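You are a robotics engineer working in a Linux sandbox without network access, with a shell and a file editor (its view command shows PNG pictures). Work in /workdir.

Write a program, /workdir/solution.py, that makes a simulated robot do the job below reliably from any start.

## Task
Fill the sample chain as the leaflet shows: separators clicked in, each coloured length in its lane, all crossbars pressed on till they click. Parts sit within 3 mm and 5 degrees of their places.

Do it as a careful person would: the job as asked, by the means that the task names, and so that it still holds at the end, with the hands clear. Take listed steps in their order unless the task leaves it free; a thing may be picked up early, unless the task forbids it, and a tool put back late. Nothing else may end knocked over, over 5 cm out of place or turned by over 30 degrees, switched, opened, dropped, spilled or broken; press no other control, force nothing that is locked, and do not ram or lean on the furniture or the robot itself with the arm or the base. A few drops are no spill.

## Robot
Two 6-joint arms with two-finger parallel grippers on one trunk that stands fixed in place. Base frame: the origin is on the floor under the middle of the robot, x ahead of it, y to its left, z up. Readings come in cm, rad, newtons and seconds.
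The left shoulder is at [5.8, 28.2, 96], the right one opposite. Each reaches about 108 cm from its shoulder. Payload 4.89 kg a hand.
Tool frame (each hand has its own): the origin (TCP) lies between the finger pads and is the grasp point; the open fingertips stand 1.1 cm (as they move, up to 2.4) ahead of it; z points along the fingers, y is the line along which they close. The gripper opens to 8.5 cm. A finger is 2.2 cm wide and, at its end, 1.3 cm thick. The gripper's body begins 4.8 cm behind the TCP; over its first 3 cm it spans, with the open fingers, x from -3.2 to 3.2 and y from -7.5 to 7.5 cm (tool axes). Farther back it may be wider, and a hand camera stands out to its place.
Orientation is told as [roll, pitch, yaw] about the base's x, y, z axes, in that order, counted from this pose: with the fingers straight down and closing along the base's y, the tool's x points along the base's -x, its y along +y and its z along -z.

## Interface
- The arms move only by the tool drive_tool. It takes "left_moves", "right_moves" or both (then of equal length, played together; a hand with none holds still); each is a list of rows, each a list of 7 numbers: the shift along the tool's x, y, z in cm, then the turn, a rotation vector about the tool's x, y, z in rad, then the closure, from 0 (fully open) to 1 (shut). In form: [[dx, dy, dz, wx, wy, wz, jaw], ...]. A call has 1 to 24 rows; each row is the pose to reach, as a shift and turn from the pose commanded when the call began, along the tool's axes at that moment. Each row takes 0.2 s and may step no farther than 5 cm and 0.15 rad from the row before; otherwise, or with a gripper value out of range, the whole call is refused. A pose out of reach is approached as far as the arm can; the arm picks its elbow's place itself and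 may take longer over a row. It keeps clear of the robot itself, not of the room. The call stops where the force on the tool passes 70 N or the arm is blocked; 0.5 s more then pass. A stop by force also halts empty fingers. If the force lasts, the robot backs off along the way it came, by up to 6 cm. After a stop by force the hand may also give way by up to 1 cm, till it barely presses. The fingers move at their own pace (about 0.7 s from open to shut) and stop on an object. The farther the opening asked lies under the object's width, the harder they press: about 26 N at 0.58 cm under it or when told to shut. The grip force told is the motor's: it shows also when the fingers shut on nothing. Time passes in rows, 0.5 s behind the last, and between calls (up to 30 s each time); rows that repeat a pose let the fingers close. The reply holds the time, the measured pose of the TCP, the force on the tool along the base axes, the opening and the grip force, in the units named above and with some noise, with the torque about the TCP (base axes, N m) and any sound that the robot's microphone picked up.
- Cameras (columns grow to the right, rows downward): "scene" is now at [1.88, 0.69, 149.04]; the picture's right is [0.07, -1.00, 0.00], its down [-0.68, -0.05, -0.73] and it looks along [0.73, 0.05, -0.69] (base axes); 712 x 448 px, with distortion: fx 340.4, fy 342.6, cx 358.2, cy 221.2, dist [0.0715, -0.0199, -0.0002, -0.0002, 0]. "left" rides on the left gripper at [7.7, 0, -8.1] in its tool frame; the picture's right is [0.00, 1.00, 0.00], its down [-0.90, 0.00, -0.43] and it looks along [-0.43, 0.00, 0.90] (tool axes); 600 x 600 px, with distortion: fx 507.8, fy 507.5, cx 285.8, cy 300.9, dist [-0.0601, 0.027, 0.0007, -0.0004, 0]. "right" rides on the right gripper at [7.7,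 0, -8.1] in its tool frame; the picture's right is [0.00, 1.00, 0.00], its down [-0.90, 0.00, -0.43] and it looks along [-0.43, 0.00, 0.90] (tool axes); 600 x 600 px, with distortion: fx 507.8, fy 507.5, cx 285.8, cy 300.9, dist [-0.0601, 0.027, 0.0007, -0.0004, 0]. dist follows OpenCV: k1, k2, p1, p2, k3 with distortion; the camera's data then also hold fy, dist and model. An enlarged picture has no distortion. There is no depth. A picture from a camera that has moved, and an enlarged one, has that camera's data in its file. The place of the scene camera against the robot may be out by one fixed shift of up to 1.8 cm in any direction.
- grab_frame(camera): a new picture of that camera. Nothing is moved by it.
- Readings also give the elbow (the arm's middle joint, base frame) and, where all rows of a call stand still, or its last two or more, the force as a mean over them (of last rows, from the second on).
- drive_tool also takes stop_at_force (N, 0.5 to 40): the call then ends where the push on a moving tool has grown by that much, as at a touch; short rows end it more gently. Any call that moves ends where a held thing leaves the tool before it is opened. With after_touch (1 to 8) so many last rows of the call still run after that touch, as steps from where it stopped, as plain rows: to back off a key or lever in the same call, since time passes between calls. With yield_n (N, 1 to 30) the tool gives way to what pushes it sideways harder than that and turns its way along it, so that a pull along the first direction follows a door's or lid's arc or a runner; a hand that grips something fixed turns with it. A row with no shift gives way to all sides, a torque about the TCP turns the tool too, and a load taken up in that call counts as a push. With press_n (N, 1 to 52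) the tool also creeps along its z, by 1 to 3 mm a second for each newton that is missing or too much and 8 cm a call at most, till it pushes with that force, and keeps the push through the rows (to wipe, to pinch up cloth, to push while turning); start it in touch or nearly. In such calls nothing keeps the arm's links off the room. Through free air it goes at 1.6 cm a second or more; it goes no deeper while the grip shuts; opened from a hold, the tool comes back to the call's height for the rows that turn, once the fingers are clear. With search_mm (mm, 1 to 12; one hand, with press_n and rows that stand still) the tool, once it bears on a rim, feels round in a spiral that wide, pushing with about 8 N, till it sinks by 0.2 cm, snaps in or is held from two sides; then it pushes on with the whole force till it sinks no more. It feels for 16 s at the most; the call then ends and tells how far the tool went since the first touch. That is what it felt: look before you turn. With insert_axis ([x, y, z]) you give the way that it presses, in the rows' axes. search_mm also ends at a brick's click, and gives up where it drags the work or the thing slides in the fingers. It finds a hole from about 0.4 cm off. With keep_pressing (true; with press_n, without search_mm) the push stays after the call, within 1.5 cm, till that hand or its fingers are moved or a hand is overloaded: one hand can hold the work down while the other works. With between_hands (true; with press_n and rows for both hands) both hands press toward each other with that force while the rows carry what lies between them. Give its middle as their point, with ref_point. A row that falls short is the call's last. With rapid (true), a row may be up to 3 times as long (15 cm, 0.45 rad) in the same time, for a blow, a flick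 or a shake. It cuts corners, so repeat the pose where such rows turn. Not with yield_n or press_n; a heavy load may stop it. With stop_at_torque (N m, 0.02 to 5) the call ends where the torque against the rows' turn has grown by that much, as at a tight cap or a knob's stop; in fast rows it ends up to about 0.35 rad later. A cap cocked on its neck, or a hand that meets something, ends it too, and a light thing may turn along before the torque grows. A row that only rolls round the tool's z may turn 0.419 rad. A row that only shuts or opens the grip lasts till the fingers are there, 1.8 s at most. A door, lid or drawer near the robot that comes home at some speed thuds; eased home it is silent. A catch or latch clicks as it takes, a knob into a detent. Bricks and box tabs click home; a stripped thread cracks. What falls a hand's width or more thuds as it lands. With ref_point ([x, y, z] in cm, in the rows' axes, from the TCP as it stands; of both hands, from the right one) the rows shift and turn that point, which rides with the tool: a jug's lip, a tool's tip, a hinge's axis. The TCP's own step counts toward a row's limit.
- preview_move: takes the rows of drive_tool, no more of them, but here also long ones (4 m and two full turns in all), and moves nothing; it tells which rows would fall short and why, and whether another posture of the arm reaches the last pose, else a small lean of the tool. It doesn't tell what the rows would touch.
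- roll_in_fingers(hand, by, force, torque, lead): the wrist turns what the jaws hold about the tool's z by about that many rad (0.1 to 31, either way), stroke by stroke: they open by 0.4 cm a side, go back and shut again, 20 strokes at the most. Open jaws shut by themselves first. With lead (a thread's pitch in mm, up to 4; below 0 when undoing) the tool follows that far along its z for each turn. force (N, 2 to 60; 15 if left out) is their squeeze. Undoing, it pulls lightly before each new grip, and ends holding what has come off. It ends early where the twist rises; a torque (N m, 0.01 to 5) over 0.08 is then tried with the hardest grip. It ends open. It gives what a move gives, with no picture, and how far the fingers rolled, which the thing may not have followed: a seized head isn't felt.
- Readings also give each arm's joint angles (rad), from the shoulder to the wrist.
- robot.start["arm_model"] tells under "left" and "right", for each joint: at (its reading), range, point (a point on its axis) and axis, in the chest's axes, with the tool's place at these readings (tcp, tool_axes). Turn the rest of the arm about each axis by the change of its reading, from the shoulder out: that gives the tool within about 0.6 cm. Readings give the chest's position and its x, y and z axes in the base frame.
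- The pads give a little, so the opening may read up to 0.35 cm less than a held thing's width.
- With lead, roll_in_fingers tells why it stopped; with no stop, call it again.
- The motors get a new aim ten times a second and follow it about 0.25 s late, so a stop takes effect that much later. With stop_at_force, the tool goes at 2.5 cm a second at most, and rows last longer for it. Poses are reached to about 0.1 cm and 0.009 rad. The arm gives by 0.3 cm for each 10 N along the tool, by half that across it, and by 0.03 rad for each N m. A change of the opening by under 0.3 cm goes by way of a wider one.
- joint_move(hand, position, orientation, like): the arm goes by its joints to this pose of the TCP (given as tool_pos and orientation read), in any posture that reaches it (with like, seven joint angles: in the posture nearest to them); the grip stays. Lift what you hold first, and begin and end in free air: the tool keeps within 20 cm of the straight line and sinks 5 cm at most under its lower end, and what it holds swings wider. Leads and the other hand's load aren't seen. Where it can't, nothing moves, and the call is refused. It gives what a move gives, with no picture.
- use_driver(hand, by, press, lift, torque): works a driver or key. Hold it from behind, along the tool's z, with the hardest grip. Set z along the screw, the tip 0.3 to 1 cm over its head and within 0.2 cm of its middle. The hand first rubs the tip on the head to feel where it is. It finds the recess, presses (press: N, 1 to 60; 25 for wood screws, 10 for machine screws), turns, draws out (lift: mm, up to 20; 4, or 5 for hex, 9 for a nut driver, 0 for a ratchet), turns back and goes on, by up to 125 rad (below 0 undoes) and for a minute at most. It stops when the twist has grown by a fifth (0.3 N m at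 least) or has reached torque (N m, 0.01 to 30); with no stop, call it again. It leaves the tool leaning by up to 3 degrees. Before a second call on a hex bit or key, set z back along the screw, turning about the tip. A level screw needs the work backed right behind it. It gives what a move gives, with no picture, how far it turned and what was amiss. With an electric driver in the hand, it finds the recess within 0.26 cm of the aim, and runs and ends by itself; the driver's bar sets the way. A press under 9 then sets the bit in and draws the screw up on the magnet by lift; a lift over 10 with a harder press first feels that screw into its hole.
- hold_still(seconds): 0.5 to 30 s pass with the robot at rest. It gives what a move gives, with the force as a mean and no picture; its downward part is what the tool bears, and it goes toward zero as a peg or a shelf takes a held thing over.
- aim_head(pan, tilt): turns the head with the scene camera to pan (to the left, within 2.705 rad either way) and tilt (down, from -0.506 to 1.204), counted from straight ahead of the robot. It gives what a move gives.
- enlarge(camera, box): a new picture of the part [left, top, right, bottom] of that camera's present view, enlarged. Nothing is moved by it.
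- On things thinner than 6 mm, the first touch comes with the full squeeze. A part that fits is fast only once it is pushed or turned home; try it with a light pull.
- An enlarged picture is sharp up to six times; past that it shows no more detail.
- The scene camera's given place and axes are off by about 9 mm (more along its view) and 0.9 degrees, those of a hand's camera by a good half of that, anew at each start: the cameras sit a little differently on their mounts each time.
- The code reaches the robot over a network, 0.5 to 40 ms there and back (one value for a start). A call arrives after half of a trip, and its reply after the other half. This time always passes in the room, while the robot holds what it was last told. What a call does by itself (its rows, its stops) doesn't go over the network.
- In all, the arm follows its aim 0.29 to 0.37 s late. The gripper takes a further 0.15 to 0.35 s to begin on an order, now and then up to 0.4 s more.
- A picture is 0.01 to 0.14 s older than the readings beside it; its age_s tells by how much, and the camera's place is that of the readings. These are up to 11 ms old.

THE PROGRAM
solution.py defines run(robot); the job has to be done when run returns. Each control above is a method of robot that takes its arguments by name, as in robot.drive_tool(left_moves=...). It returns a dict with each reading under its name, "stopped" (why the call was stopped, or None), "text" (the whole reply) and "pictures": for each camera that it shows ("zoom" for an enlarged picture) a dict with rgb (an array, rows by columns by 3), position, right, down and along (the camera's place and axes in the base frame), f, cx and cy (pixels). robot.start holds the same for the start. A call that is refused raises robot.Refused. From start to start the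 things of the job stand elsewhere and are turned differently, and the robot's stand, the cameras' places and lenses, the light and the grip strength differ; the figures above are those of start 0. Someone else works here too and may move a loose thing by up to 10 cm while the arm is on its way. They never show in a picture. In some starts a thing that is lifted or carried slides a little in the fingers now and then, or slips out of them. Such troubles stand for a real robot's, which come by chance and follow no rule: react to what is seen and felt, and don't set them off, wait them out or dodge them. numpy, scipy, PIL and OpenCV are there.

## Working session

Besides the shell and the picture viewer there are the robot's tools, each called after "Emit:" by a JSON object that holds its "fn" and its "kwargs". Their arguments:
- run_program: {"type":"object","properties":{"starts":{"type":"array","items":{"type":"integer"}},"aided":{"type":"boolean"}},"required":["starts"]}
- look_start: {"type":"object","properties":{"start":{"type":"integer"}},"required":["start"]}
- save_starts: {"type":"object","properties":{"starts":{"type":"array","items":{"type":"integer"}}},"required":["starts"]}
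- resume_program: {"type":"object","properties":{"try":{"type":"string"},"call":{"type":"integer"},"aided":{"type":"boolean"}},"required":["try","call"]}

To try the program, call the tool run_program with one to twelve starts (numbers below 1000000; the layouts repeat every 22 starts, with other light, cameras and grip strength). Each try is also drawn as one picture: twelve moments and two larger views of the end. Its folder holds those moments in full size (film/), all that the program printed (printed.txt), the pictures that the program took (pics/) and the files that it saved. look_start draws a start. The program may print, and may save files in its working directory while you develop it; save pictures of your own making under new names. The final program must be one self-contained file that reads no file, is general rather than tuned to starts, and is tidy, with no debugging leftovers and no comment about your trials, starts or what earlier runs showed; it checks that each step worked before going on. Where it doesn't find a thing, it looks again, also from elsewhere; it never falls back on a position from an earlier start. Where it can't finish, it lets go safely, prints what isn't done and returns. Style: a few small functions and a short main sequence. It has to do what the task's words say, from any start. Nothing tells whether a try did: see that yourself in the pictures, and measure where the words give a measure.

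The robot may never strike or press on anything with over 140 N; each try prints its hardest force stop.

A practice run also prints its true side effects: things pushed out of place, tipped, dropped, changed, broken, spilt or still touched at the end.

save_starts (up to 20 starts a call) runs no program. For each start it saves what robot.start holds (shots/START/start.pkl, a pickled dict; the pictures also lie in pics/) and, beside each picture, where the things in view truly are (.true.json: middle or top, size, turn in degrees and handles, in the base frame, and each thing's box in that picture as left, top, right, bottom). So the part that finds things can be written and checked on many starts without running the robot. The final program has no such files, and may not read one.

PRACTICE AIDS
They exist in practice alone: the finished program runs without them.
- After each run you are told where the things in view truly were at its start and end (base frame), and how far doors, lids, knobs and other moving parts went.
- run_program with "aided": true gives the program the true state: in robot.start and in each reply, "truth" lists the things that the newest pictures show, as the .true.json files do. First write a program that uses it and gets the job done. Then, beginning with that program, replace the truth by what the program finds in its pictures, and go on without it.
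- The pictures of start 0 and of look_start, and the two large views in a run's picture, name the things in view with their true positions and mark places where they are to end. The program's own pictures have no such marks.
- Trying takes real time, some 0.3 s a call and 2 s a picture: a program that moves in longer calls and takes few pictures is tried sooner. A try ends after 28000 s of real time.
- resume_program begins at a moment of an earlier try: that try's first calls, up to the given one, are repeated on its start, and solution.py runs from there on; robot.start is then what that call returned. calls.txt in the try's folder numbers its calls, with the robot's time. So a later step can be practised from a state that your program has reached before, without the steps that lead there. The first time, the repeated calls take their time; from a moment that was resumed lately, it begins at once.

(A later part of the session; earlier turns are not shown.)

```bash
cd /workdir && cat src/g_plan.py src/h_bench.py
```

```text
# ---------------------------------------------------------------- planning grips

Plan = namedtuple("Plan", "cost arm tool goal held opening bite", defaults=[None] * 6)
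NO_PLAN = Plan(np.inf)
CLEARANCE = 0.08
TOO_DEAR = 12.0

# The spare opening, the room kept round the hand, and what that costs.
STYLES = ((1.4, 0.4, 0.0), (0.9, 0.2, 0.4), (0.5, 0.1, 1.0))


def cheapest(plans):
    return min(plans, key=lambda plan: plan.cost, default=NO_PLAN)


def first_of(plans):
    return next((plan for plan in plans if plan.arm), NO_PLAN)


def pinch(width, tilt, depth):
    """Tool poses over a face: tilted, the fingertips that deep past it, and the pads' touch centred on its origin."""
    tools = spin(Y, tilt) @ FINGERS_DOWN
    pad = apply(tools, lattice(span(-1.1, 1.1, 0.1), [0], fingertip(width) - span(0, 2, 0.1)))
    top = pad[..., 2].min(-1) + depth
    touch = pad[..., 2] < top[:, None]
    return slide(X, -dot(pad[..., 0], touch) / touch.sum(-1)) @ slide(Z, -top) @ tools


def placing(arm, load, goals, relief, clearance=CLEARANCE):
    """The cost and the goal of the best place to let go of a part so held."""
    tools = goals @ inverse(load.at)
    cost = arm.strain(tools) + 0.6 * (goals[:, 2, 3] - goals[:, 2, 3].min())
    points = np.vstack([hand(load.width).points, hand(round(load.width + 0.6, 1)).points])
    for k in np.argsort(cost)[:np.isfinite(cost).sum()]:
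        if relief.gap(apply(tools[k], points), 0.2) > clearance:
            return cost[k], goals[k]
    return np.inf, None


def grips_on(kind, face, half, shares, tilts):
    """Tool poses in the part's frame that pinch it across this face, how deep the pads get hold of it, and a cost."""
    alongs = np.unique(np.round(np.multiply(shares, half[0] * 2)) / 2)
    along, tilt, depth = lattice(alongs, tilts, kind.depths).T
    grips = (face @ slide(X, alongs)[:, None] @ pinch(2 * half[1], *lattice(tilts, kind.depths).T)).reshape(-1, 4, 4)
    flanks, bite = apply(inverse(face), skin(kind.shape, 0.2)), depth
    for flank in (flanks[side * flanks[:, 1] > half[1] - 0.15] for side in (-1, 1)):
        x, _, z = np.moveaxis(apply(inverse(grips) @ face, flank), -1, 0)
        to_tip = (fingertip(2 * half[1]) - z) / np.cos(tilt)[:, None]
        to_side = (1.1 + x * np.sign(tilt)[:, None]) / (abs(np.sin(tilt))[:, None] + 1e-9)
        bite = np.minimum(bite, 0.02 + (np.minimum(to_tip, to_side) * (abs(x) < 1.1)).max(1))
    return grips, bite, 0.04 * along ** 2 + 1.2 * np.log(kind.depths[0] / np.maximum(bite, 0.01))


def plan_pinch(arm, thing, goals, relief, face, half, shares, tilts, least_bite):
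    """The best way to take the part to one of the goals, pinched across this face."""
    kind, width = thing.kind, round(2 * half[1], 1)
    grips, bite, cost = grips_on(kind, face, half, shares, tilts)
    n, flip, roll = lattice(range(len(grips)), [0, np.pi], span(-0.6, 0.6, 0.2) if kind.round else [-0.2, 0, 0.2]).T
    grips, bite, cost = grips[n.astype(int)] @ spin(Z, flip), bite[n.astype(int)], cost[n.astype(int)]
    axis = face @ slide(Z, -half[2])
    tools = thing.at @ axis @ spin(X, roll) @ inverse(axis) @ grips
    cost += arm.strain(tools) + abs(roll) * (0.5 if kind.round else 3) + arm.reluctance(tools)
    bite -= 0 if kind.round else abs(roll) * half[1]
    cost[bite < least_bite] = np.inf
    least = cost + np.min([arm.strain(goal @ grips) for goal in goals], axis=0)
    best = NO_PLAN
    for spare, room, price in STYLES:
        opening = round(width + spare, 1)
        for batch in np.array_split(np.argsort(least), len(least) // 100 + 1):
            batch = batch[price + least[batch] < min(best.cost - 0.3, TOO_DEAR)]
            batch = batch[relief.gap(apply(tools[batch], hand(opening).points), room) > CLEARANCE]
            for k in batch[relief.gap(apply(tools[batch], hand(round(width + 0.1, 1)).points), 0) > CLEARANCE][:25]:
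                extra, goal = placing(arm, Thing(kind, inverse(grips[k])), goals, relief)
                if goal is not None:
                    extra += 0.02 * half[0] * abs(arm.posture(tools[k])[1] - arm.posture(goal @ grips[k])[1])
                    plan = Plan(price + cost[k] + extra, arm, tools[k], goal, inverse(grips[k]), opening, bite[k])
                    best = cheapest([best, plan])
    return best


def plan_grip(arms, thing, goals, relief, shares=span(-0.8, 0.8, 0.1), tilts=span(-0.8, 0.8, 0.2), least_bite=0.2):
    """The best way for one of the arms to take the part, at these shares of its half length, to one of the goals."""
    face, half = upper_face(thing)
    spine = apply(thing.at @ face, lattice(span(0.4 - half[0], half[0] - 0.4, 0.4), [0], [0]))
    if not len(goals) or relief.gap(spine, 0) < -0.8:
        return NO_PLAN
    ways = [(face, half)]
    if thing.kind is SEPARATOR and not upright(thing):
        ways.append((face @ spin(Z, np.pi / 2), half[[1, 0, 2]]))
    tilts = [tilt for tilt in tilts if abs(tilt) < 0.5 or not thing.kind.round]
    return cheapest(plan_pinch(arm, thing, goals, relief, *way, shares, tilts, least_bite) for arm in arms for way in ways)


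def free_spots(thing, relief):
    """Poses of the part, with the same face up, on bare bench with room all round; the handiest first."""
    kind, attitude = thing.kind, pose(axes=upper_face(thing)[0][:3, :3].T)
    x, y, yaw = lattice(span(-11, 25, 2), span(-60, 60, 2), np.arange(4) * np.pi / 2).T
    corners = skin(kind.shape, 2.0)
    spots = slide(X, x) @ slide(Y, y) @ spin(Z, yaw) @ lifted(attitude, -apply(attitude, corners)[:, 2].min())
    points = apply(spots, corners) * [1, 1, 0]
    inside = (points[..., 0].min(1) > (-6 if kind.round else -12.5)) & (abs(points[..., 1]).max(1) < 64)
    order = np.argsort(np.hypot(2 * x, y) + 6 * np.maximum(-4 - x, 0))
    return spots[order][((relief.gap(points, 2.2) >= 0) & inside)[order]]


def plan_drag(arm, relief, point, travel, twist=0.0):
    """How to set the shut fingertips on that point so that they can travel and twist that way."""
    leans = [(0, 0), *((pitch, 0) for pitch in (-0.35, 0.35, -0.7, 0.7)), (0, -0.2), (0, 0.2)]
    yaw, lean, x, y = lattice(np.arange(12) * np.pi / 6, range(len(leans)), *[span(-1.2, 1.2, 0.3)] * 2).T
    pitch, roll = np.take(leans, lean.astype(int), axis=0).T
    tips = slide(X, 1.1 * np.sign(pitch)) @ slide(Y, np.sign(roll)) @ slide(Z, -fingertip(0))
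    tools = slide(X, x) @ slide(Y, y) @ spin(Z, yaw) @ spin(Y, pitch) @ spin(X, -roll) @ FINGERS_DOWN @ tips
    ways = [slide(point + share * travel) @ spin(Z, share * twist) @ tools for share in (0, 0.5, 1)]
    cost = arm.strain(ways[0]) + x ** 2 + y ** 2 + abs(pitch) + abs(roll) + arm.reluctance(ways[0]) / 3
    cost[(lean > 0) & (np.hypot(x, y) > 0.65)] = np.inf
    for batch in np.array_split(np.argsort(cost)[:np.isfinite(cost).sum()], 12):
        for way in ways:
            batch = batch[relief.gap(apply(way[batch], hand(0.0).points), 0.1) > CLEARANCE]
        for k in batch[:1]:
            return Plan(cost[k], arm, ways[0][k], ways[-1][k])
    return NO_PLAN


# ---------------------------------------------------------------- keeping track of the bench

OVERLOOKS = lattice([6], span(-44, 44, 22), [0])


class Bench:
    """What lies where, and the cameras that tell it."""

    def __init__(self, robot):
        readings, ahead = dict(robot.start), slide([78.0, 0.0, BENCH_HEIGHT])
        self.robot, self.head, self.head_told = robot, Eye(robot, "scene", ahead), None
        self.tried, self.at_first, self.surveyed = [], [], []
        self.arms = [Arm(robot, name, ahead, readings, self.tried) for name in ("left", "right")]
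        self.loose, self.seated, self.views, self.busy = [], [], [], self.arms[0]

    def others(self, thing=None):
        return [other for other in FIXED + self.loose + self.seated if other is not thing]

    def empty_seats(self):
        return [(kind, seat) for kind, seat in SEATS if not any(thing.at is seat for thing in self.seated)]

    def accept(self, part, seat):
        self.loose.remove(part)
        self.seated.append(Thing(part.kind, seat))

    def use(self, arm):
        """Park every arm but this one."""
        for other in self.arms:
            if other is not arm:
                other.park()
        self.busy = arm or self.busy
        return arm

    def nearest(self, place):
        return min(self.arms, key=lambda arm: np.linalg.norm(arm.base - place))

    def overview(self, xs, ys):
        self.use(None)
        return self.head.picture(self.head_told, lattice(xs, ys, [0, 5]))

    def find_chain(self):
        self.use(None)
        self.robot.aim_head(pan=0.0, tilt=0.76)
        self.head_told = self.head.picture().told
        view = self.overview([-20, 25], [-45, 45])
        self.head.balance(view)
        self.head.chain = self.head.chain @ chain_offset(view, 27.0, span(-0.5, 0.5, 0.1))[1]
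        for arm in self.arms:
            arm.eye.chain = self.head.chain
            calibrate(self.use(arm))
        calibrate_head(self.overview([-9, 9], [-20, 20]), self.arms[0].eye.chain)

    def inspect(self, thing, arm=None):
        """Look at the thing from three sides and correct its pose; False if it isn't there."""
        arm, length = self.use(arm or self.nearest(thing.place)), thing.kind.size[0]
        relief, across = Relief(self.others()), spin(Z, np.arctan2(thing.at[1, 1], thing.at[0, 1]) + 0.4)[:3, 0]
        self.views = [arm.look_at(apply(thing.at, X * side * length / 4), unit(0.75 * side * across - Z),
                                  24 + length / 3, relief, length + 9) for side in (0, 1, -1)]
        support, at = measure(thing, self.views, self.others(thing))
        if support > 0.45:
            thing.at, thing.measured = at, np.linalg.norm(at[:3, 3] - thing.place) < 3.0
        return support > 0.45

    def doubt(self, thing):
        """Note that the thing is handled, so that it and whatever it touches may shift."""
        for other in self.loose:
            other.measured &= cdist(other.points[::3], thing.points[::3]).min() > 1.0

    def forget(self, place):
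        """Give up what is known of the things near this place that can move."""
        def near(thing):
            return cdist(thing.points[:, :2], [place[:2]]).min() < 4.0

        self.loose = [thing for thing in self.loose if not near(thing)]
        self.seated = [thing for thing in self.seated if not (near(thing) and thing.kind.round)]
        if self.missing(STAND):
            self.loose = [thing for thing in self.loose if thing.kind is not SEPARATOR]

    def missing(self, kind):
        return max(1, sum(kind is wanted for wanted, _ in SEATS)) - sum(thing.kind is kind for thing in self.others())

    def add(self, thing):
        if not any(other.kind is thing.kind and np.linalg.norm(other.middle - thing.middle) < 1.2 for other in self.others()):
            self.loose.append(thing)

    def find(self, kind, places):
        """Take a close look at the likeliest places till all things of this kind are known."""
        for score, at in itertools.islice(places, self.missing(kind) + 3):
            thing = Thing(kind, at)
            if score > 0.15 and self.missing(kind) > 0 and self.inspect(thing):
                self.add(thing)
                if kind is STAND:
                    self.check_sockets(thing)

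    def check_sockets(self, stand):
        for at in stand.at @ pose(SOCKETS):
            if fit(Thing(SEPARATOR, at), self.views, level(at) / 20, 0.2, self.others()) > 0.45:
                self.add(Thing(SEPARATOR, at, measured=True))

    def from_above(self, place):
        return self.use(self.nearest(place)).look_at(place * [1, 1, 0], -Z, 43, Relief(self.others()), 60)

    def survey(self):
        """Note how the bench looks from above, to tell later where a separator has fallen."""
        self.at_first = [Thing(thing.kind, thing.at) for thing in self.loose]
        for place in OVERLOOKS:
            view = self.from_above(place)
            self.surveyed.append((place, self.busy, self.busy.pose, ground_plan(view, place)[1]))

    def find_fallen(self, near):
        """Look again from where the survey was made, nearest first, till all separators are known."""
        for place, arm, tool, before in sorted(self.surveyed, key=lambda item: np.linalg.norm(item[0] - near)):
            if self.missing(SEPARATOR) > 0:
                self.use(arm).opening = FULL_OPENING
                arm.go(tool)
                arm.settle(tool)
                both = self.at_first + self.loose + self.seated
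                moved = [thing for thing in both if sum(thing.lies_like(other) for other in both) < 2]
                self.find(SEPARATOR, changes(arm.look(), place, before, moved))

    def take_stock(self, near=None):
        """Find the things that aren't known: near that place, then from the head, then from above all over."""
        looks = [lambda: [self.overview([-14, 36], ys) for ys in ((-66, -16), (-27, 27), (16, 66))],
                 lambda: [self.from_above(place) for place in OVERLOOKS]]
        if near is not None:
            looks.insert(0, lambda: [self.from_above(near)])
        for look in map(functools.cache, looks):
            for kind in (*LANES, STAND, RACK, TRAY, BAR):
                if self.missing(kind) > 0:
                    self.find(kind, locate(kind, look(), 2.0 if kind.round else kind.rest, self.others()))
        self.find_fallen(near)
```

```bash
cd /workdir && cat src/i_actions.py src/z_main.py dev/dbg.py dev/e17.py
```

```text
# ---------------------------------------------------------------- handling parts

def hover(bench, plan):
    """Bring the open fingers over the grip; returns the arm."""
    arm = bench.use(plan.arm)
    arm.opening = plan.opening
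    arm.go(backed(plan.tool, 5.0))
    return arm


def lift(bench, arm, thing, plan):
    """Grip the part as planned and raise it; returns the arm."""
    tool = plan.tool
    arm.reach_to(backed(tool, 2.0))
    arm.settle(backed(tool, 2.0))
    arm.reach_to(tool, 0.25)
    if Relief(bench.others(thing)).gap(apply(tool, hand(plan.opening).points), 0) < 0.25:
        arm.move(lifted(tool, -0.35), pace=0.1, stop_at_force=1.5)
    arm.grip(thing.kind, tool @ plan.held, gently=plan.bite < 0.25)
    bench.loose.remove(thing)
    bench.doubt(thing)
    arm.rise()
    return arm


def pick(bench, thing, plan):
    """Lift the part after a last look from right above it."""
    arm, before = hover(bench, plan), thing.at
    support = fit(thing, [arm.look()], level(before) / 8, 0.4, bench.others(thing))
    if support < 0.3 or np.linalg.norm(thing.place - before[:3, 3]) > 0.6:
        thing.at = before
        if not arm.reluctance(plan.tool[None]):
            bench.tried.append(plan.tool[:3, 3])
            raise Failed(f"the {thing.kind.name} has been moved")
    return lift(bench, arm, thing, plan._replace(tool=thing.at @ inverse(before) @ plan.tool))


def release(bench, arm):
    """Open the fingers and draw back; returns the part."""
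    part, width, arm.load = Thing(arm.load.kind, arm.pose @ arm.load.at), arm.load.width, None
    bench.loose.append(part)
    arm.set_fingers(round(width + 0.6, 1))
    arm.rise()
    return part


def put_down(bench, arm, goal):
    """Lower the part till it touches."""
    tool = goal @ inverse(arm.load.at)
    arm.go(tool)
    if not arm.move(lifted(tool, 0.7), pace=0.5, stop_at_force=2):
        arm.move(lifted(tool, -0.4), pace=0.1, stop_at_force=1.5)
    release(bench, arm)


def put_anywhere(bench, arm):
    """Set the held part down on a free spot, the way up that it is."""
    relief, part = Relief(bench.others()), Thing(arm.load.kind, arm.pose @ arm.load.at)
    _, goal = placing(arm, arm.load, free_spots(part, relief)[:60], relief)
    if goal is None:
        raise Failed(f"there is no room to put the {part.kind.name} down")
    put_down(bench, arm, goal)


def gauge(arm, goal):
    """Measure how the part sits in the fingers, holding it beside its goal against the pale bench."""
    tool = goal @ inverse(arm.load.at)
    arm.go(slide(X, 4.5 * np.sign(tool[0, 0])) @ tool)
    part = Thing(arm.load.kind, arm.pose @ arm.load.at)
    if fit(part, [arm.look()], IN_HAND, 0.6) > 0.4:
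        arm.take(part.kind, part.at)


def press_home(arm, goal, force):
    """Feel the part into its seat and push; True if it clicks, or is fast under a light pull."""
    tool = goal @ inverse(arm.load.at)
    down = (-tool[2, :3]).tolist()
    arm.go(tool)
    arm.move(lifted(tool, 1.0), pace=0.5, stop_at_force=4)
    arm.settle(lifted(tool, 1.0))
    arm.drive([arm.pose] * 4, press_n=force, search_mm=4, insert_axis=down)
    if not arm.clicked and arm.pose[2, 3] < tool[2, 3] + 0.3:
        arm.drive([arm.pose] * 12, press_n=1.4 * force, insert_axis=down)
    if arm.clicked or arm.pose[2, 3] > tool[2, 3] + 0.15:
        return arm.clicked
    arm.move(lifted(arm.pose, 0.2), pace=0.1)
    return bool(arm.move(lifted(arm.pose, 0.6), pace=0.1, stop_at_force=5))


def click_in(bench, arm, seat):
    """Seat the held part, or else put it down for a fresh grip."""
    kind = arm.load.kind
    _, goal = placing(arm, arm.load, seat @ EITHER_WAY, Relief(bench.others()), -0.2)
    for _ in range(0 if goal is None else 3):
        if kind is BAR:
            gauge(arm, goal)
        if press_home(arm, goal, 20 if kind is BAR else 14):
            bench.accept(release(bench, arm), seat)
            return
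        arm.rise()
    put_anywhere(bench, arm)


def lay(bench, arm, goal):
    """Let a length go as low over its lane as the fingers can come."""
    tool = goal @ inverse(arm.load.at)
    arm.go(tool)
    if not arm.move(tool, pace=0.5, stop_at_force=3):
        arm.settle(tool)
    length = release(bench, arm)
    length.at = LANES[length.kind].copy()


def hand_over(bench, giver, offer):
    """Hold an upside-down crossbar on end, for the other hand to take by its top; returns that arm."""
    taker = next(arm for arm in bench.arms if arm is not giver)
    giver.go(offer @ inverse(giver.load.at))
    giver.settle(offer @ inverse(giver.load.at))
    between_separators = offer @ slide(X, 1.0) @ pinch(BAR.size[1], [0.45], 0.9)
    tool = min(between_separators @ EITHER_WAY, key=taker.strain)
    taker.opening = 3.6
    taker.go(tool @ slide(Z, -16))
    taker.move(tool @ slide(Z, -4))
    taker.reach_to(tool)
    taker.settle(tool)
    taker.grip(BAR, offer)
    giver.load = None
    giver.set_fingers(3.6)
    giver.move(giver.pose @ slide(Z, -8))
    return bench.use(taker)


def drag(bench, thing, plan):
    """Draw a part along under the shut fingertips, pressing lightly."""
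    arm = bench.use(plan.arm)
    bench.doubt(thing)
    thing.dragged += 1
    if not thing.kind.round:
        bench.tried.append(plan.tool[:3, 3])
    arm.opening = 0.0
    arm.go(plan.tool)
    touched = arm.move(lifted(plan.tool, 0.9), pace=0.4, stop_at_force=2)
    if touched or arm.move(lifted(plan.tool, -0.5), pace=0.1, stop_at_force=2):
        start, end = lifted(np.array([plan.tool, plan.goal]), arm.pose[2, 3] - plan.tool[2, 3] - 0.1)
        arm.move(start, start)
        arm.move(end, end, pace=0.15, stop_at_force=12)
        thing.at = slide(arm.pose[:3, 3] - start[:3, 3], 0.5) @ thing.at
    arm.rise()


# ---------------------------------------------------------------- choosing the next step

Step = namedtuple("Step", "cost arm do", defaults=[None] * 2)
NO_STEP = Step(np.inf)


def in_chain(thing):
    return (abs(thing.points[:, :2]) < [6.0, 17.5]).all(1).any()


def in_lane(length):
    off = length.place - LANES[length.kind][:3, 3]
    return (abs(off) < [0.9, 8.0, 0.45]).all() and abs(length.at[1, 0]) > 0.99


def drag_step(bench, thing, relief, ways):
    """The step that drags the part in the first of these ways (point, travel, twist) for which the hand has room."""
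    plan = first_of(cheapest(plan_drag(arm, relief, *way) for arm in bench.arms) for way in ways)
    return Step(plan.cost, plan.arm, lambda: drag(bench, thing, plan))


def trim(bench, length, seat, relief):
    """Accept a length that lies true in its lane, or roll it nearer."""
    if seat is None or not length.kind.round or not in_lane(length):
        return NO_STEP
    off, skew = (length.place - seat[:3, 3]) * [1, 1, 0], length.at[0, 0] / length.at[1, 0]
    if np.linalg.norm(off) < min(0.16 + 0.02 * length.dragged, 0.22) and abs(skew) < 0.05:
        return Step(0, None, lambda: bench.accept(length, seat))
    y = 8.4 * np.sign(skew * off[0])
    point = length.place + [skew * (y - off[1]), y - off[1], length.kind.size[2] / 2]
    shift = np.clip(-off - X * skew * y * (abs(skew) >= 0.05), [-0.8, -2, 0], [0.8, 2, 0])
    travels = (shift * [2 * share, 1, 0] for share in (1, 0.7, 0.45))
    return drag_step(bench, length, relief, ((point - travel / 4, travel) for travel in travels))


def fish(bench, thing, _seat, relief):
    """The step toward lifting a separator that lies flat between the floor bars.

    The fingers get down there only at one place, with the knuckle on the tenon's side leaning over the wall.
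    """
    middle, axis = thing.middle, thing.at[:3, 2]
    if thing.kind is not SEPARATOR or middle[2] > 1.52 or abs(thing.at[2, 0]) < 0.9 or any(abs(middle[:2]) > [5, 10]):
        return NO_STEP
    side, twist = -np.sign(axis[0]), -np.arctan(axis[1] / axis[0])
    place = np.array([1.38 * side, 5.6 * (middle[1] // 5.6) + 2.8, 1.25])
    shift = (place - middle) * [1, 1, 0]
    if abs(shift[0]) > 0.22 or abs(twist) > 0.12:
        return drag_step(bench, thing, relief, ((middle + 0.35 * Z, share * shift, share * twist) for share in (1, 0.4)))
    tools = (slide(place - X * shift) @ spin(Y, -0.1 * side) @ spin(Z, np.pi / 2 - twist / 2) @ FINGERS_DOWN
             @ slide(Z, -fingertip(3.7)) @ EITHER_WAY)
    arm, tool = min(itertools.product(bench.arms, tools), key=lambda pair: pair[0].strain(pair[1]))
    plan = Plan(0, arm, tool, None, inverse(tool) @ thing.at, 3.7, 0.15)
    return Step(arm.strain(tool), arm, lambda: put_anywhere(bench, lift(bench, hover(bench, plan), thing, plan)))


def offer_to(arm):
    """Where this arm holds a crossbar on end, its top toward the other arm."""
    return pose([-2, 0, 14], np.column_stack([Z, -arm.side * X, -arm.side * Y]))


def onward(bench, thing, seat, relief):
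    """The step that takes the part toward its seat."""
    kind = thing.kind
    if seat is None or on_edge(thing):
        return NO_STEP
    if kind.round:
        goals = np.vstack([lifted(goal, span(0.1, 4.3, 0.3)) for goal in seat @ EITHER_WAY])
        plan = plan_grip(bench.arms, thing, goals, relief, span(-0.3, 0.3, 0.06))
        return Step(plan.cost, plan.arm, lambda: lay(bench, pick(bench, thing, plan), plan.goal))
    if upright(thing):
        plan = plan_grip(bench.arms, thing, seat @ EITHER_WAY, relief, span(-0.3, 0.3, 0.1), span(-0.6, 0.6, 0.2))
        return Step(plan.cost, plan.arm, lambda: click_in(bench, pick(bench, thing, plan), seat))
    if kind is SEPARATOR:
        plan = plan_grip(bench.arms, thing, free_spots(Thing(kind, np.eye(4)), relief)[:16], relief, span(-0.6, 0.6, 0.3))
        return Step(plan.cost + 2, plan.arm, lambda: put_down(bench, pick(bench, thing, plan), plan.goal))
    plan = cheapest(plan_grip([arm], Thing(BAR, at), offer_to(arm)[None], relief, [-0.6, -0.7], [-0.45, -0.6])
                    for arm in bench.arms for at in thing.at @ EITHER_WAY)
    return Step(plan.cost + 2, plan.arm, lambda: click_in(bench, hand_over(bench, pick(bench, thing, plan), plan.goal), seat))


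def aside(bench, thing, seat, relief):
    """The step that takes the part to a free spot, from which it can go on to its seat if it has one."""
    if on_edge(thing):
        return NO_STEP
    spots = free_spots(thing, relief)[:24]
    if seat is not None:
        lying = (Thing(thing.kind, rested(Thing(thing.kind, spot), relief)) for spot in spots)
        costs = np.array([onward(bench, part, seat, relief).cost for part in lying])
        spots = spots[np.argsort(costs)[:np.isfinite(costs).sum()]]
    plan = first_of(plan_grip(bench.arms, thing, spots[k:k + 6], relief, least_bite=0.12) for k in (0, 6, 12))
    return Step(plan.cost, plan.arm, lambda: put_down(bench, pick(bench, thing, plan), plan.goal))


def helpful_shifts(bench, thing, relief):
    """The ways in which the part can slide, first those after which the fingers can take it."""
    ways, lengths = spin(Z, np.arange(12) * np.pi / 6)[:, None, :3, 0], span(0.4, 3.6, 0.4)
    slope = np.linalg.norm((thing.at @ upper_face(thing)[0])[:2, 2])
    shifts, points = ways * lengths[:, None], apply(thing.at, footing(thing.kind))
    free = relief.gap(points + shifts[:, :, None], 0) > min(0, relief.gap(points, 0)) - 0.2 - slope * lengths
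    shifts = shifts[:, ::2][np.cumprod(free, axis=1)[:, ::2] > 0]

    def cost(shift):
        moved = Thing(thing.kind, rested(Thing(thing.kind, slide(shift) @ thing.at), relief))
        plan = plan_grip([bench.nearest(moved.place)], moved, lifted(moved.at, [8]), relief,
                         span(-0.8, 0.8, 0.4), span(-0.6, 0.6, 0.3), least_bite=0.12)
        far = np.linalg.norm(moved.place - bench.nearest(moved.place).base)
        return min(plan.cost, TOO_DEAR) - 0.1 * np.linalg.norm(shift) + 0.2 * max(far, 90)

    return sorted(shifts, key=cost)


def nudge(bench, thing, _seat, relief):
    """The step that tips a crossbar off its edge, or draws a part to where the fingers have more room."""
    point = (thing.at @ upper_face(thing)[0])[:3, 3]
    if on_edge(thing):
        shifts = [-2.2 * unit(thing.at[:3, 2] * [1, 1, 0])]
    else:
        shifts = helpful_shifts(bench, thing, relief)
    return drag_step(bench, thing, relief, ((point, shift) for shift in shifts))


def advance(bench):
    """Take one step toward filling the next seat, or any lane; loose parts in the chain come first."""
    empty = bench.empty_seats()
    seats = {kind: seat for kind, seat in empty if kind.round} if empty[0][0].round else dict(empty[:1])
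    parts = [thing for thing in bench.loose if thing.kind.depths]
    parts = [thing for thing in parts if in_chain(thing)] or [thing for thing in parts if thing.kind in seats]
    for way in (trim, fish, onward, aside, nudge):
        steps = ((way(bench, thing, seats.get(thing.kind), Relief(bench.others(thing))), thing) for thing in parts)
        step, thing = min(steps, key=lambda pair: pair[0].cost, default=(NO_STEP, None))
        if step.cost == np.inf:
            continue
        if thing.measured:
            step.do()
        elif not bench.inspect(thing, step.arm):
            print(f"The {thing.kind.name} is not where it was.")
            bench.forget(thing.place)
            bench.take_stock(thing.place)
        return
    raise Failed(f"no {' or '.join(kind.name for kind in seats)} could be found or reached")


# ---------------------------------------------------------------- the job

def let_go(bench):
    """Leave both hands empty and above everything."""
    for arm in sorted(bench.arms, key=lambda arm: arm.load is not None):
        with contextlib.suppress(Failed):
            if arm.load:
                put_anywhere(bench, bench.use(arm))
        with contextlib.suppress(Failed):
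            arm.load = None
            arm.set_fingers(round(min(float(arm.reading("grip_width")) + 0.6, FULL_OPENING), 1))
            arm.rise()


def recover(bench):
    """After a mishap: free the hands and look anew at everything near it."""
    place = bench.busy.pose[:3, 3]
    bench.tried.append(place)
    let_go(bench)
    bench.forget(place)
    with contextlib.suppress(Failed):
        bench.take_stock(place)


def fill(bench):
    """Work step by step till every seat is filled or the work gets no further."""
    idle = most = 0
    while bench.empty_seats():
        try:
            advance(bench)
            idle += 1
        except Failed as mishap:
            print(f"Trying again: {mishap}.")
            recover(bench)
            idle += 4
        if len(bench.seated) > most:
            idle, most = 0, len(bench.seated)
        if idle > 90:
            raise Failed("the work gets no further")


def run(robot):
    bench = Bench(robot)
    try:
        bench.find_chain()
        bench.take_stock()
        bench.survey()
        fill(bench)
    except Failed as trouble:
        print(f"Stopped: {trouble}.")
    let_go(bench)
    with contextlib.suppress(Failed):
        bench.use(None)
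    left = [kind.name for kind, _ in bench.empty_seats()]
    print(f"Not in place: {', '.join(left)}." if left else "The chain is filled.")


# ======================================================= dev only
import pickle, builtins, time as _time, traceback, resource, os
cv2.setNumThreads(1)
np.set_printoptions(precision=2, suppress=True, linewidth=200)
_log=open('log.txt','w'); _T0=_time.time(); _S={'n':0,'rec':[],'robot':None,'bench':None}
def print(*a): builtins.print(*a,file=_log,flush=True)
def ps(at):
    return '(%.2f %.2f %.2f | yaw %.0f xz %.2f yz %.2f zz %.2f)'%(*at[:3,3],np.degrees(np.arctan2(at[1,0],at[0,0])),at[2,0],at[2,1],at[2,2])
class _Robot:
    def __init__(s,r): s.r=r; s.start=r.start; s.Refused=r.Refused; s.truth=None
    def __getattr__(s,k):
        def call(**kw):
            _S['n']+=1; out=getattr(s.r,k)(**kw); s.last=out
            if out.get('truth'): s.truth=out['truth']
            return out
        return call
def _truth(thing,eye):
    T=_S['robot'].truth
    if not T: return ''
    key={'rack':'cable rest','tray':'crossbar stand','stand':'separator stand'}.get(thing.kind.name,thing.kind.name.split()[0])
    c=[t for t in T if (t['name']==key or (thing.kind.round and key in t['name']))]
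    if not c: return ' T:none'
    mid=apply(thing.at,np.array([thing.kind.shape[:,0].min(0),thing.kind.shape[:,1].max(0)]).mean(0))
    P=[apply(inverse(eye.chain),t['centre'])*[1,1,0]+Z*(t['centre'][2]-74) for t in c]
    k=int(np.argmin([np.linalg.norm(p-mid) for p in P]))
    return ' T:err %s yaw %s tilt %s'%(mid-P[k],c[k]['yaw'],c[k]['tilt'])
def _vrec(v): return dict(n=v.n,name=v.eye.name,chain=v.eye.chain,mount=v.eye.mount,tint=v.tint,own=[(o.at,o.kind.shape[1,0,1]*2) for o in v.own])
def _trec(ts): return [(t.kind.name,t.at.copy()) for t in ts]
def _wrap(owner,name,after=None,before=None):
    g=globals(); f=getattr(owner,name) if owner else g[name]
    def w(*a,**k):
        pre=before(*a,**k) if before else None
        t=_time.process_time(); r=f(*a,**k)
        if after: after(r,pre,_time.process_time()-t,*a,**k)
        return r
    setattr(owner,name,w) if owner else g.__setitem__(name,w)
def _pic(v,pre,dt,eye,*a,**k): v.n=_S['n']; v.tint=eye.tint.copy()
_wrap(Eye,'picture',_pic)
def _drv(r,pre,dt,arm,poses,**o):
    st=arm.readings
    if r or st['heard'] or 'press_n' in o or _S.get('trace'):
        print('   #%d t%.0f %s'%(_S['n'],st['time'],arm.name[0]),{k:v for k,v in o.items() if k!='insert_axis'},'at',arm.pose[:3,3],'load',(arm.pose@arm.load.at)[:3,3] if arm.load else None,'F',arm.reading('wrist_force'),'w',arm.reading('grip_width'),st['heard'],(r or '')[:110])
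_wrap(Arm,'drive',_drv)
def _grip(arm,kind,at,gently=False,_f=Arm.grip):
    try: _f(arm,kind,at,gently)
    finally: print('   #%d grip%s w %.2f f %.0f tool %s held %s'%(_S['n'],' gently'*int(gently),arm.reading('grip_width'),arm.reading('grip_force'),arm.pose[:3,3],(inverse(arm.pose)@at)[:3,3]))
Arm.grip=_grip
def _meas(r,pre,dt,thing,views,others):
    print(' #%d measure %s %s sup %.2f %s moved %.2f %.1fs'%(_S['n'],views[0].eye.name[0],thing.kind.name,r[0],ps(r[1]),np.linalg.norm(r[1][:3,3]-thing.place),dt)+_truth(Thing(thing.kind,r[1]),views[0].eye))
    _S['rec'].append(dict(what='measure',n=_S['n'],thing=_trec([thing])[0],views=[_vrec(v) for v in views],others=_trec(others),result=r,truth=_S['robot'].truth))
_wrap(None,'measure',_meas)
import sys as _sys
def _fit(r,pre,dt,thing,views,freedom,reach=1.0,others=()):
    who=_sys._getframe(2).f_code.co_name
    if who in('pick','gauge','check_sockets'):
        print('  #%d %s fit %s sup %.2f step %s'%(_S['n'],who,thing.kind.name,r,step_of(inverse(pre)@thing.at))+_truth(thing,views[0].eye))
        _S['rec'].append(dict(what=who,n=_S['n'],thing=(thing.kind.name,pre),views=[_vrec(v) for v in views],others=_trec(others),result=(r,thing.at.copy()),truth=_S['robot'].truth))
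_wrap(None,'fit',_fit,lambda thing,*a,**k:thing.at.copy())
def _pick(bench,thing,plan):
    print(' #%d PICK %s %s cost %.2f open %.1f toolz %s held %s -> %s'%(_S['n'],plan.arm.name,thing.kind.name,plan.cost,plan.opening,plan.tool[:3,2],plan.held[:3,3],ps(plan.goal) if plan.goal is not None else None)+' bite %.2f'%plan.bite,'from',ps(thing.at),'tooly',plan.tool[:3,1])
_wrap(None,'lift',None,lambda bench,arm,thing,plan:_pick(bench,thing,plan))
_wrap(None,'drag',None,lambda bench,thing,plan:print(' #%d DRAG %s %s at %s by %s'%(_S['n'],plan.arm.name,thing.kind.name,ps(plan.tool),plan.goal[:3,3]-plan.tool[:3,3])))
for _n in('hand_over','put_down','put_anywhere','let_go'): _wrap(None,_n,None,lambda *a,_n=_n:print(' #%d %s'%(_S['n'],_n)))
def _state(bench):
    return dict(n=_S['n'],cal={e.name:(e.chain,e.mount,e.tint) for e in [bench.head]+[a.eye for a in bench.arms]},told=bench.head_told,loose=_trec(bench.loose),seated=_trec(bench.seated),opening=[a.opening for a in bench.arms])
def _adv(bench):
    kind,seat=bench.empty_seats()[0]
    print('#%d t%.0f real %.0f cpu %.0f rss %.0f ADVANCE %s %s seated %d'%(_S['n'],bench.arms[0].readings['time'],_time.time()-_T0,_time.process_time(),resource.getrusage(0).ru_maxrss/1e3,kind.name,seat[:3,3],len(bench.seated)))
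    _S['fails']=sum(l.startswith('Trying') for l in open('log.txt'))
    if _S['fails']>_S.get('maxfail',6): raise RuntimeError('too many failures (dev)')
    if resource.getrusage(0).ru_maxrss>420e3: raise RuntimeError('memory (dev)')
    if _time.time()-_T0>_S.get('maxreal',3000): raise RuntimeError('real time (dev)')
    _S['rec'].append(dict(what='state',**_state(bench))); _save()
_wrap(None,'advance',None,_adv)
_wrap(None,'calibrate',lambda r,p,dt,arm:print('#%d calibrated'%_S['n'],arm.name,ps(arm.eye.chain),step_of(arm.eye.mount),arm.eye.tint,'%.1fs'%dt))
def _find(bench,kind,places,_f=Bench.find):
    print('#%d find %s x%d'%(_S['n'],kind.name,bench.missing(kind)))
    def gen():
        for s,at in places:
            print('  candidate %.2f %s'%(s,ps(at))); yield s,at
    _f(bench,kind,gen())
Bench.find=_find
def _loc(kind,views,height,known=(),area=None):
    if area is None: _S['rec'].append(dict(what='find',n=_S['n'],kind=kind.name,views=[_vrec(v) for v in views],others=_trec(known)))
_wrap(None,'locate',None,_loc)
_wrap(None,'changes',None,lambda view,place,before,moved:_S['rec'].append(dict(what='changes',n=_S['n'],place=place,views=[_vrec(view)],others=_trec(moved),known=_trec(_S['bench'].others()),truth=_S['robot'].truth)))
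_wrap(None,'ground_plan',None,lambda view,place:_S['rec'].append(dict(what='detail',n=_S['n'],place=place,views=[_vrec(view)])))
_wrap(Bench,'__init__',lambda r,p,dt,b,robot:_S.update(bench=b))
def _save(): pickle.dump(_S['rec'],open('rec.pkl','wb'))
KINDS={k.name:k for k in(*LANES,STAND,TRAY,RACK,BAR,SEPARATOR,CHAIN,PLATE,BACKDROP)}
_run=run
def run(robot):
    r=_S['robot']=_Robot(robot)
    try: globals().get('experiment',_run)(r)
    except Exception: print(traceback.format_exc()); builtins.print(traceback.format_exc()[-600:])
    finally:
        _save(); b=_S['bench']; print('END #%d real %.0f cpu %.0f rss %.0f'%(_S['n'],_time.time()-_T0,_time.process_time(),resource.getrusage(0).ru_maxrss/1e3))
        if b: pickle.dump(_state(b),open('end.pkl','wb'))
        builtins.print('seated',len(b.seated) if b else None,'calls',_S['n'],'retries',[l.strip()[14:] for l in open('log.txt') if l.startswith('Trying') and 'forced' not in l][:6])

# ---- experiment: a forced drop on the way to every slot; the program recovers by itself
RNG=np.random.default_rng(); DROPPED=set(); _click=click_in; _S['maxfail']=22
def click_in(bench,arm,seat):
    if arm.load.kind is SEPARATOR and id(seat) not in DROPPED:
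        DROPPED.add(id(seat)); _,goal=placing(arm,arm.load,seat@EITHER_WAY,Relief(bench.others()),-0.2)
        if goal is not None:
            tool=goal@inverse(arm.load.at); start=arm.raised(arm.pose); way=[start]+[arm.raised(p) for p in arm.path(start,arm.raised(tool),3.6)]; n=len(way); way+=way[-1:]*3
            j=int(RNG.integers(max(0,n-7) if RNG.random()<.6 else 0,n)); back=inverse(arm.pose); arm.load=None; arm.opening=3.0
            arm.readings.update(arm.robot.drive_tool(**{arm.name+'_moves':[[*step_of(back@p).tolist(),1.0 if i<j else 0.65] for i,p in enumerate(way[:j+3][:24])]}))
            raise Failed('forced drop row %d of %d at %s'%(j,n,arm.pose[:3,3]))
    return _click(bench,arm,seat)
SEATS[:]=SEATS[:6]+SEATS[6:]
_empty=Bench.empty_seats
Bench.empty_seats=lambda self:[s for s in _empty(self) if s[0] is SEPARATOR]
_S['maxreal']=3600
```

```bash
cd /workdir && ls runs | tail -12; for s in 64 66 78; do echo == $s; grep ADVANCE runs/024_start$s/log.txt | awk '{print $1,$2,$4,$6,$NF}' | awk 'BEGIN{p=-1}{if($5!=p){print; p=$5} l=$0}END{print l}'; grep -c PICK runs/024_start$s/log.txt; grep -c DRAG runs/024_start$s/log.txt; done; for s in 65 67 68 69 72 73 74; do echo $s $(tail -1 runs/024_start$s/log.txt) picks $(grep -c PICK runs/024_start$s/log.txt) drags $(grep -c DRAG runs/024_start$s/log.txt); done
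```

```text
023_start62
023_start63
024_start64
024_start65
024_start66
024_start67
024_start68
024_start69
024_start72
024_start73
024_start74
024_start78
== 64
#148 t353 445 72 0
#224 t537 720 117 1
#280 t659 927 148 2
#327 t755 1063 164 3
#431 t1028 1523 236 4
#673 t1812 2957 575 5
#851 t2359 3624 821 5
29
2
== 66
#145 t343 435 70 0
#343 t1199 2241 530 1
#385 t1275 2323 542 2
#481 t1500 2623 599 3
#587 t1752 2952 658 4
#754 t2213 3440 797 5
#838 t2418 3645 845 5
24
8
== 78
#162 t366 424 70 0
#225 t511 600 103 1
#300 t689 829 134 2
#975 t2467 3357 622 3
#1045 t2625 3491 647 4
#1088 t2743 3611 683 4
25
11
65 END #819 real 3132 cpu 600 rss 286 picks 24 drags 3
67 END #753 real 3140 cpu 627 rss 297 picks 21 drags 4
68 END #932 real 3383 cpu 641 rss 306 picks 18 drags 0
69 END #767 real 2989 cpu 574 rss 295 picks 24 drags 3
72 END #1149 real 3614 cpu 598 rss 317 picks 25 drags 0
73 END #921 real 2983 cpu 501 rss 297 picks 28 drags 7
74 END #596 real 2095 cpu 342 rss 295 picks 19 drags 0
```

```bash
cd /workdir && python3 tmp/lg.py 024_start64 431 860 | cut -c1-330
```

```text
#438 Mr sep sup 1.80 (0.93 -21.90 0.23 | yaw -118 xz -1.00 yz 0.04 zz -0.07) err [0.09 0.08 0.04] t 94 fit 0.84 [-0.07 -0.04 0.02] 
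#441 PICK left sep cost 1.48 open 3.6 toolz [0. 0.08 -1.]  -> (7.00 22.00 0.35 | -0 xz -1.00 yz 0.00 zz -0.00) bite 0.55  tooly [-1. -0.01 -0.] #448 grip w 2.21 f 30 tool [10.93 30.26 2.43]  #449 put_down 
#465 Mr sep sup 1.81 (7.12 22.05 0.20 | yaw -9 xz -1.00 yz 0.01 zz -0.07) err [0.06 0.11 0.01] t 94 fit 0.81 [0.09 0.08 0.01] 
#467 PICK right sep cost 6.46 open 3.6 toolz [0.77 -0.02 -0.64]  -> (7.00 -22.00 3.20 | 0 zz 1.00) bite 0.29  tooly [-0.02 -1. 0.01] #474 grip w 2.00 f 30 tool [6.56 22.05 2.53]  #475 put_down 
#489 Mr sep sup 1.22 (6.94 -21.96 3.16 | yaw 180 xz 0.01 yz -0.01 zz 1.00) err [0.02 0.04 -0.04] t 0 fit 0.80 [0.03 0.04 -0.04] 
#491 PICK right sep cost 0.01 open 3.6 toolz [-0.01 0.01 -1.]  -> (0.00 5.60 4.30 | 180 zz 1.00) bite 1.60  tooly [0.01 1. 0.01] #497 grip w 2.01 f 30 tool [6.91 -21.95 3.91]  
Trying again: forced drop row 5 of 9 at [0.83 2.21 10.5]. 
#516 Mr sep sup 1.54 (1.91 -3.18 1.21 | yaw 51 xz -0.96 yz -0.04 zz -0.28) err [-0.02 0.13 -0.04] t 106 
#516 DRAG right sep at (2.99 -2.22 4.39 | yaw 180 xz 0.00 yz 0.00 zz -1.00) by [-3.12 1.8 0.] 
#530 Mr sep sup 2.09 (1.39 -3.17 1.25 | yaw 73 xz -0.96 yz -0.07 zz -0.28) err [0.02 0.11 0.] t 107 
#530 DRAG right sep at (1.86 -1.96 4.43 | yaw 180 xz 0.00 yz 0.00 zz -1.00) by [-2.42 1.4 0.] 
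#544 Mr sep sup 2.20 (-0.01 -2.36 1.43 | yaw 93 xz -0.95 yz -0.18 zz -0.27) err [0.04 0.11 -0.04] t 106 fit 0.82 [0.11 0.2 -0.04] 
#546 PICK right sep cost 2.44 open 3.6 toolz [0.05 0.05 -1.]  -> (11.00 -22.00 0.35 | -90 xz -1.00 yz 0.00 zz -0.00) bite 0.22  tooly [-0.84 0.54 -0.01] #552 grip gently w 2.19 f 11 tool [0.69 -1.02 4.45]  #553 put_down 
#566 Mr sep sup 1.79 (10.90 -21.77 0.20 | yaw 88 xz 1.00 yz -0.01 zz -0.08) err [-0.02 0.04 0.02] t 94 fit 0.79 [-0.02 0.06 0.02] 
#568 PICK right sep cost 1.46 open 3.6 toolz [-0. -0.08 -1.]  -> (11.00 -22.00 0.35 | -90 xz 1.00 yz 0.00 zz 0.00) bite 0.55  tooly [1. 0.05 -0.01] #575 grip w 2.18 f 29 tool [11.04 -24.1 2.63]  #576 put_down 
#589 Mr sep sup 1.66 (11.05 -21.97 0.20 | yaw -81 xz -1.00 yz -0.01 zz -0.07) err [0.01 0.04 0.02] t 94 fit 0.77 [0.02 0.06 0.02] 
#591 PICK right sep cost 1.47 open 3.6 toolz [0.01 -0.08 -1.]  -> (11.00 -22.00 0.35 | -90 xz -1.00 yz 0.00 zz -0.00) bite 0.55  tooly [1. -0.03 0.01] #598 grip w 2.22 f 30 tool [10.99 -24.51 2.63]  #599 put_down 
#611 Mr sep sup 1.70 (11.21 -21.95 0.19 | yaw -96 xz -1.00 yz 0.00 zz -0.07) err [0.05 0.05 0.01] t 94 fit 0.73 [0.03 0.09 0.01] 
#613 PICK right sep cost 1.47 open 3.6 toolz [-0.01 -0.07 -1.]  -> (11.00 -22.00 0.35 | -90 xz -1.00 yz 0.00 zz -0.00) bite 0.55  tooly [1. -0.03 -0.] #619 grip w 2.20 f 30 tool [11.12 -24.34 2.59]  #620 put_down 
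#632 Mr sep sup 1.79 (11.12 -21.92 0.21 | yaw -106 xz -1.00 yz 0.02 zz -0.07) err [-0.01 0.08 0.01] t 94 fit 0.74 [-0.05 0.08 0.01] 
#634 PICK right sep cost 7.28 open 2.7 toolz [-0.02 -0.76 -0.65]  -> (7.00 -22.00 3.20 | 0 zz 1.00) bite 0.27  tooly [-1. 0.01 0.02] #641 grip w 1.98 f 30 tool [11.14 -21.86 2.55]  #642 put_down 
#656 Mr sep sup 1.18 (6.87 -21.85 3.15 | yaw -180 xz 0.00 yz 0.00 zz 1.00) err [0.06 0.03 -0.05] t 0 fit 0.67 [0.1 0.01 -0.05] 
#658 PICK right sep cost 0.01 open 3.6 toolz [-0. -0. -1.]  -> (0.00 5.60 4.30 | 180 zz 1.00) bite 1.60  tooly [-0.01 1. -0.] #664 grip w 2.00 f 30 tool [6.94 -21.87 3.92]  #671 press SNAP fit 0.76 [0.04 0.03 0.04] 
#675 PICK right sep cost 1.63 open 3.6 toolz [-0.05 0.13 -0.99]  -> (1.00 -22.00 0.35 | -90 xz -1.00 yz 0.00 zz -0.00) bite 0.53  tooly [1. 0.04 -0.04] #682 grip w 2.22 f 30 tool [1.14 -24.05 2.7]  #683 put_down 
#695 Mr sep sup 1.60 (1.09 -21.88 0.19 | yaw 87 xz 1.00 yz -0.00 zz -0.07) err [0.02 -0.01 -0.] t 94 fit 0.74 [0.02 0.04 -0.] 
#697 PICK right sep cost 1.46 open 3.6 toolz [-0. -0.07 -1.]  -> (1.00 -22.00 0.35 | -90 xz 1.00 yz 0.00 zz 0.00) bite 0.55  tooly [1. -0.05 -0.] #704 grip w 2.22 f 30 tool [1.13 -24.22 2.6]  #705 put_down 
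#718 Mr sep sup 1.61 (1.06 -21.94 0.20 | yaw 99 xz 1.00 yz 0.02 zz -0.08) err [0.09 0.03 0.03] t 94 fit 0.75 [0.06 0.04 0.03] 
#720 PICK right sep cost 1.47 open 3.6 toolz [0.01 -0.08 -1.]  -> (1.00 -22.00 0.35 | -90 xz 1.00 yz 0.00 zz 0.00) bite 0.55  tooly [1. -0.04 0.02] #727 grip w 2.22 f 30 tool [0.93 -24.39 2.62]  #728 put_down 
#741 Mr sep sup 1.58 (1.14 -21.95 0.22 | yaw -71 xz -1.00 yz -0.03 zz -0.08) err [0.01 0.02 0.05] t 94 fit 0.74 [-0. 0.05 0.05] 
#743 PICK right sep cost 1.52 open 3.6 toolz [0.03 -0.08 -1.]  -> (1.00 -22.00 0.35 | -90 xz -1.00 yz 0.00 zz -0.00) bite 0.55  tooly [1. -0.01 0.03] #750 grip w 2.21 f 30 tool [0.94 -24.86 2.64]  #751 put_down 
#763 Mr sep sup 1.74 (0.87 -21.99 0.19 | yaw -86 xz -1.00 yz -0.00 zz -0.08) err [0.04 0.09 0.01] t 94 fit 0.75 [0.05 0.08 0.01] 
#765 PICK right sep cost 1.46 open 3.6 toolz [0. -0.08 -1.]  -> (1.00 -22.00 0.35 | -90 xz -1.00 yz 0.00 zz -0.00) bite 0.55  tooly [1. 0.05 0.] #772 grip w 2.19 f 30 tool [0.97 -24.4 2.58]  #773 put_down 
#785 Mr sep sup 1.56 (1.02 -22.00 0.19 | yaw -92 xz -1.00 yz 0.00 zz -0.07) err [-0.01 0.07 0.01] t 94 fit 0.76 [-0.03 0.06 0.01] 
#787 PICK right sep cost 1.46 open 3.6 toolz [-0. -0.07 -1.]  -> (1.00 -22.00 0.35 | -90 xz -1.00 yz 0.00 zz -0.00) bite 0.55  tooly [1. -0.02 -0.] #794 grip w 2.20 f 29 tool [1. -24.4 2.61]  #795 put_down 
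#807 Mr sep sup 1.57 (1.20 -22.06 0.20 | yaw -87 xz -1.00 yz -0.01 zz -0.07) err [0.04 0.02 0.01] t 94 fit 0.78 [0.04 0.01 0.01] 
#809 PICK right sep cost 1.46 open 3.6 toolz [0. -0.07 -1.]  -> (1.00 -22.00 0.35 | -90 xz -1.00 yz 0.00 zz -0.00) bite 0.55  tooly [1. -0.04 0.01] #816 grip w 2.22 f 30 tool [1.11 -24.53 2.58]  #817 put_down 
#829 Mr sep sup 1.63 (1.07 -22.00 0.19 | yaw -93 xz -1.00 yz 0.00 zz -0.07) err [0.03 0.07 0.01] t 94 fit 0.75 [-0. 0.07 0.01] 
#831 PICK right sep cost 1.46 open 3.6 toolz [-0. -0.07 -1.]  -> (1.00 -22.00 0.35 | -90 xz -1.00 yz 0.00 zz -0.00) bite 0.55  tooly [1. -0.02 -0.] #838 grip w 2.19 f 30 tool [0.94 -24.39 2.58]  #839 put_down 
#851 Mr sep sup 1.81 (0.94 -21.89 0.20 | yaw -77 xz -1.00 yz -0.01 zz -0.08) err [-0.01 -0.01 0.02] t 94 Traceback (most recent call last): File "solution.py", line 1654, in run try: globals().get('experiment',_run)(r) ~~~~~~~~~~~~~~~~~~~~~~~~~~~~~~~~^^^ File "solution.py", line 1551, in run fill(bench) ~~~~^^^^^^^ File "solutio
```

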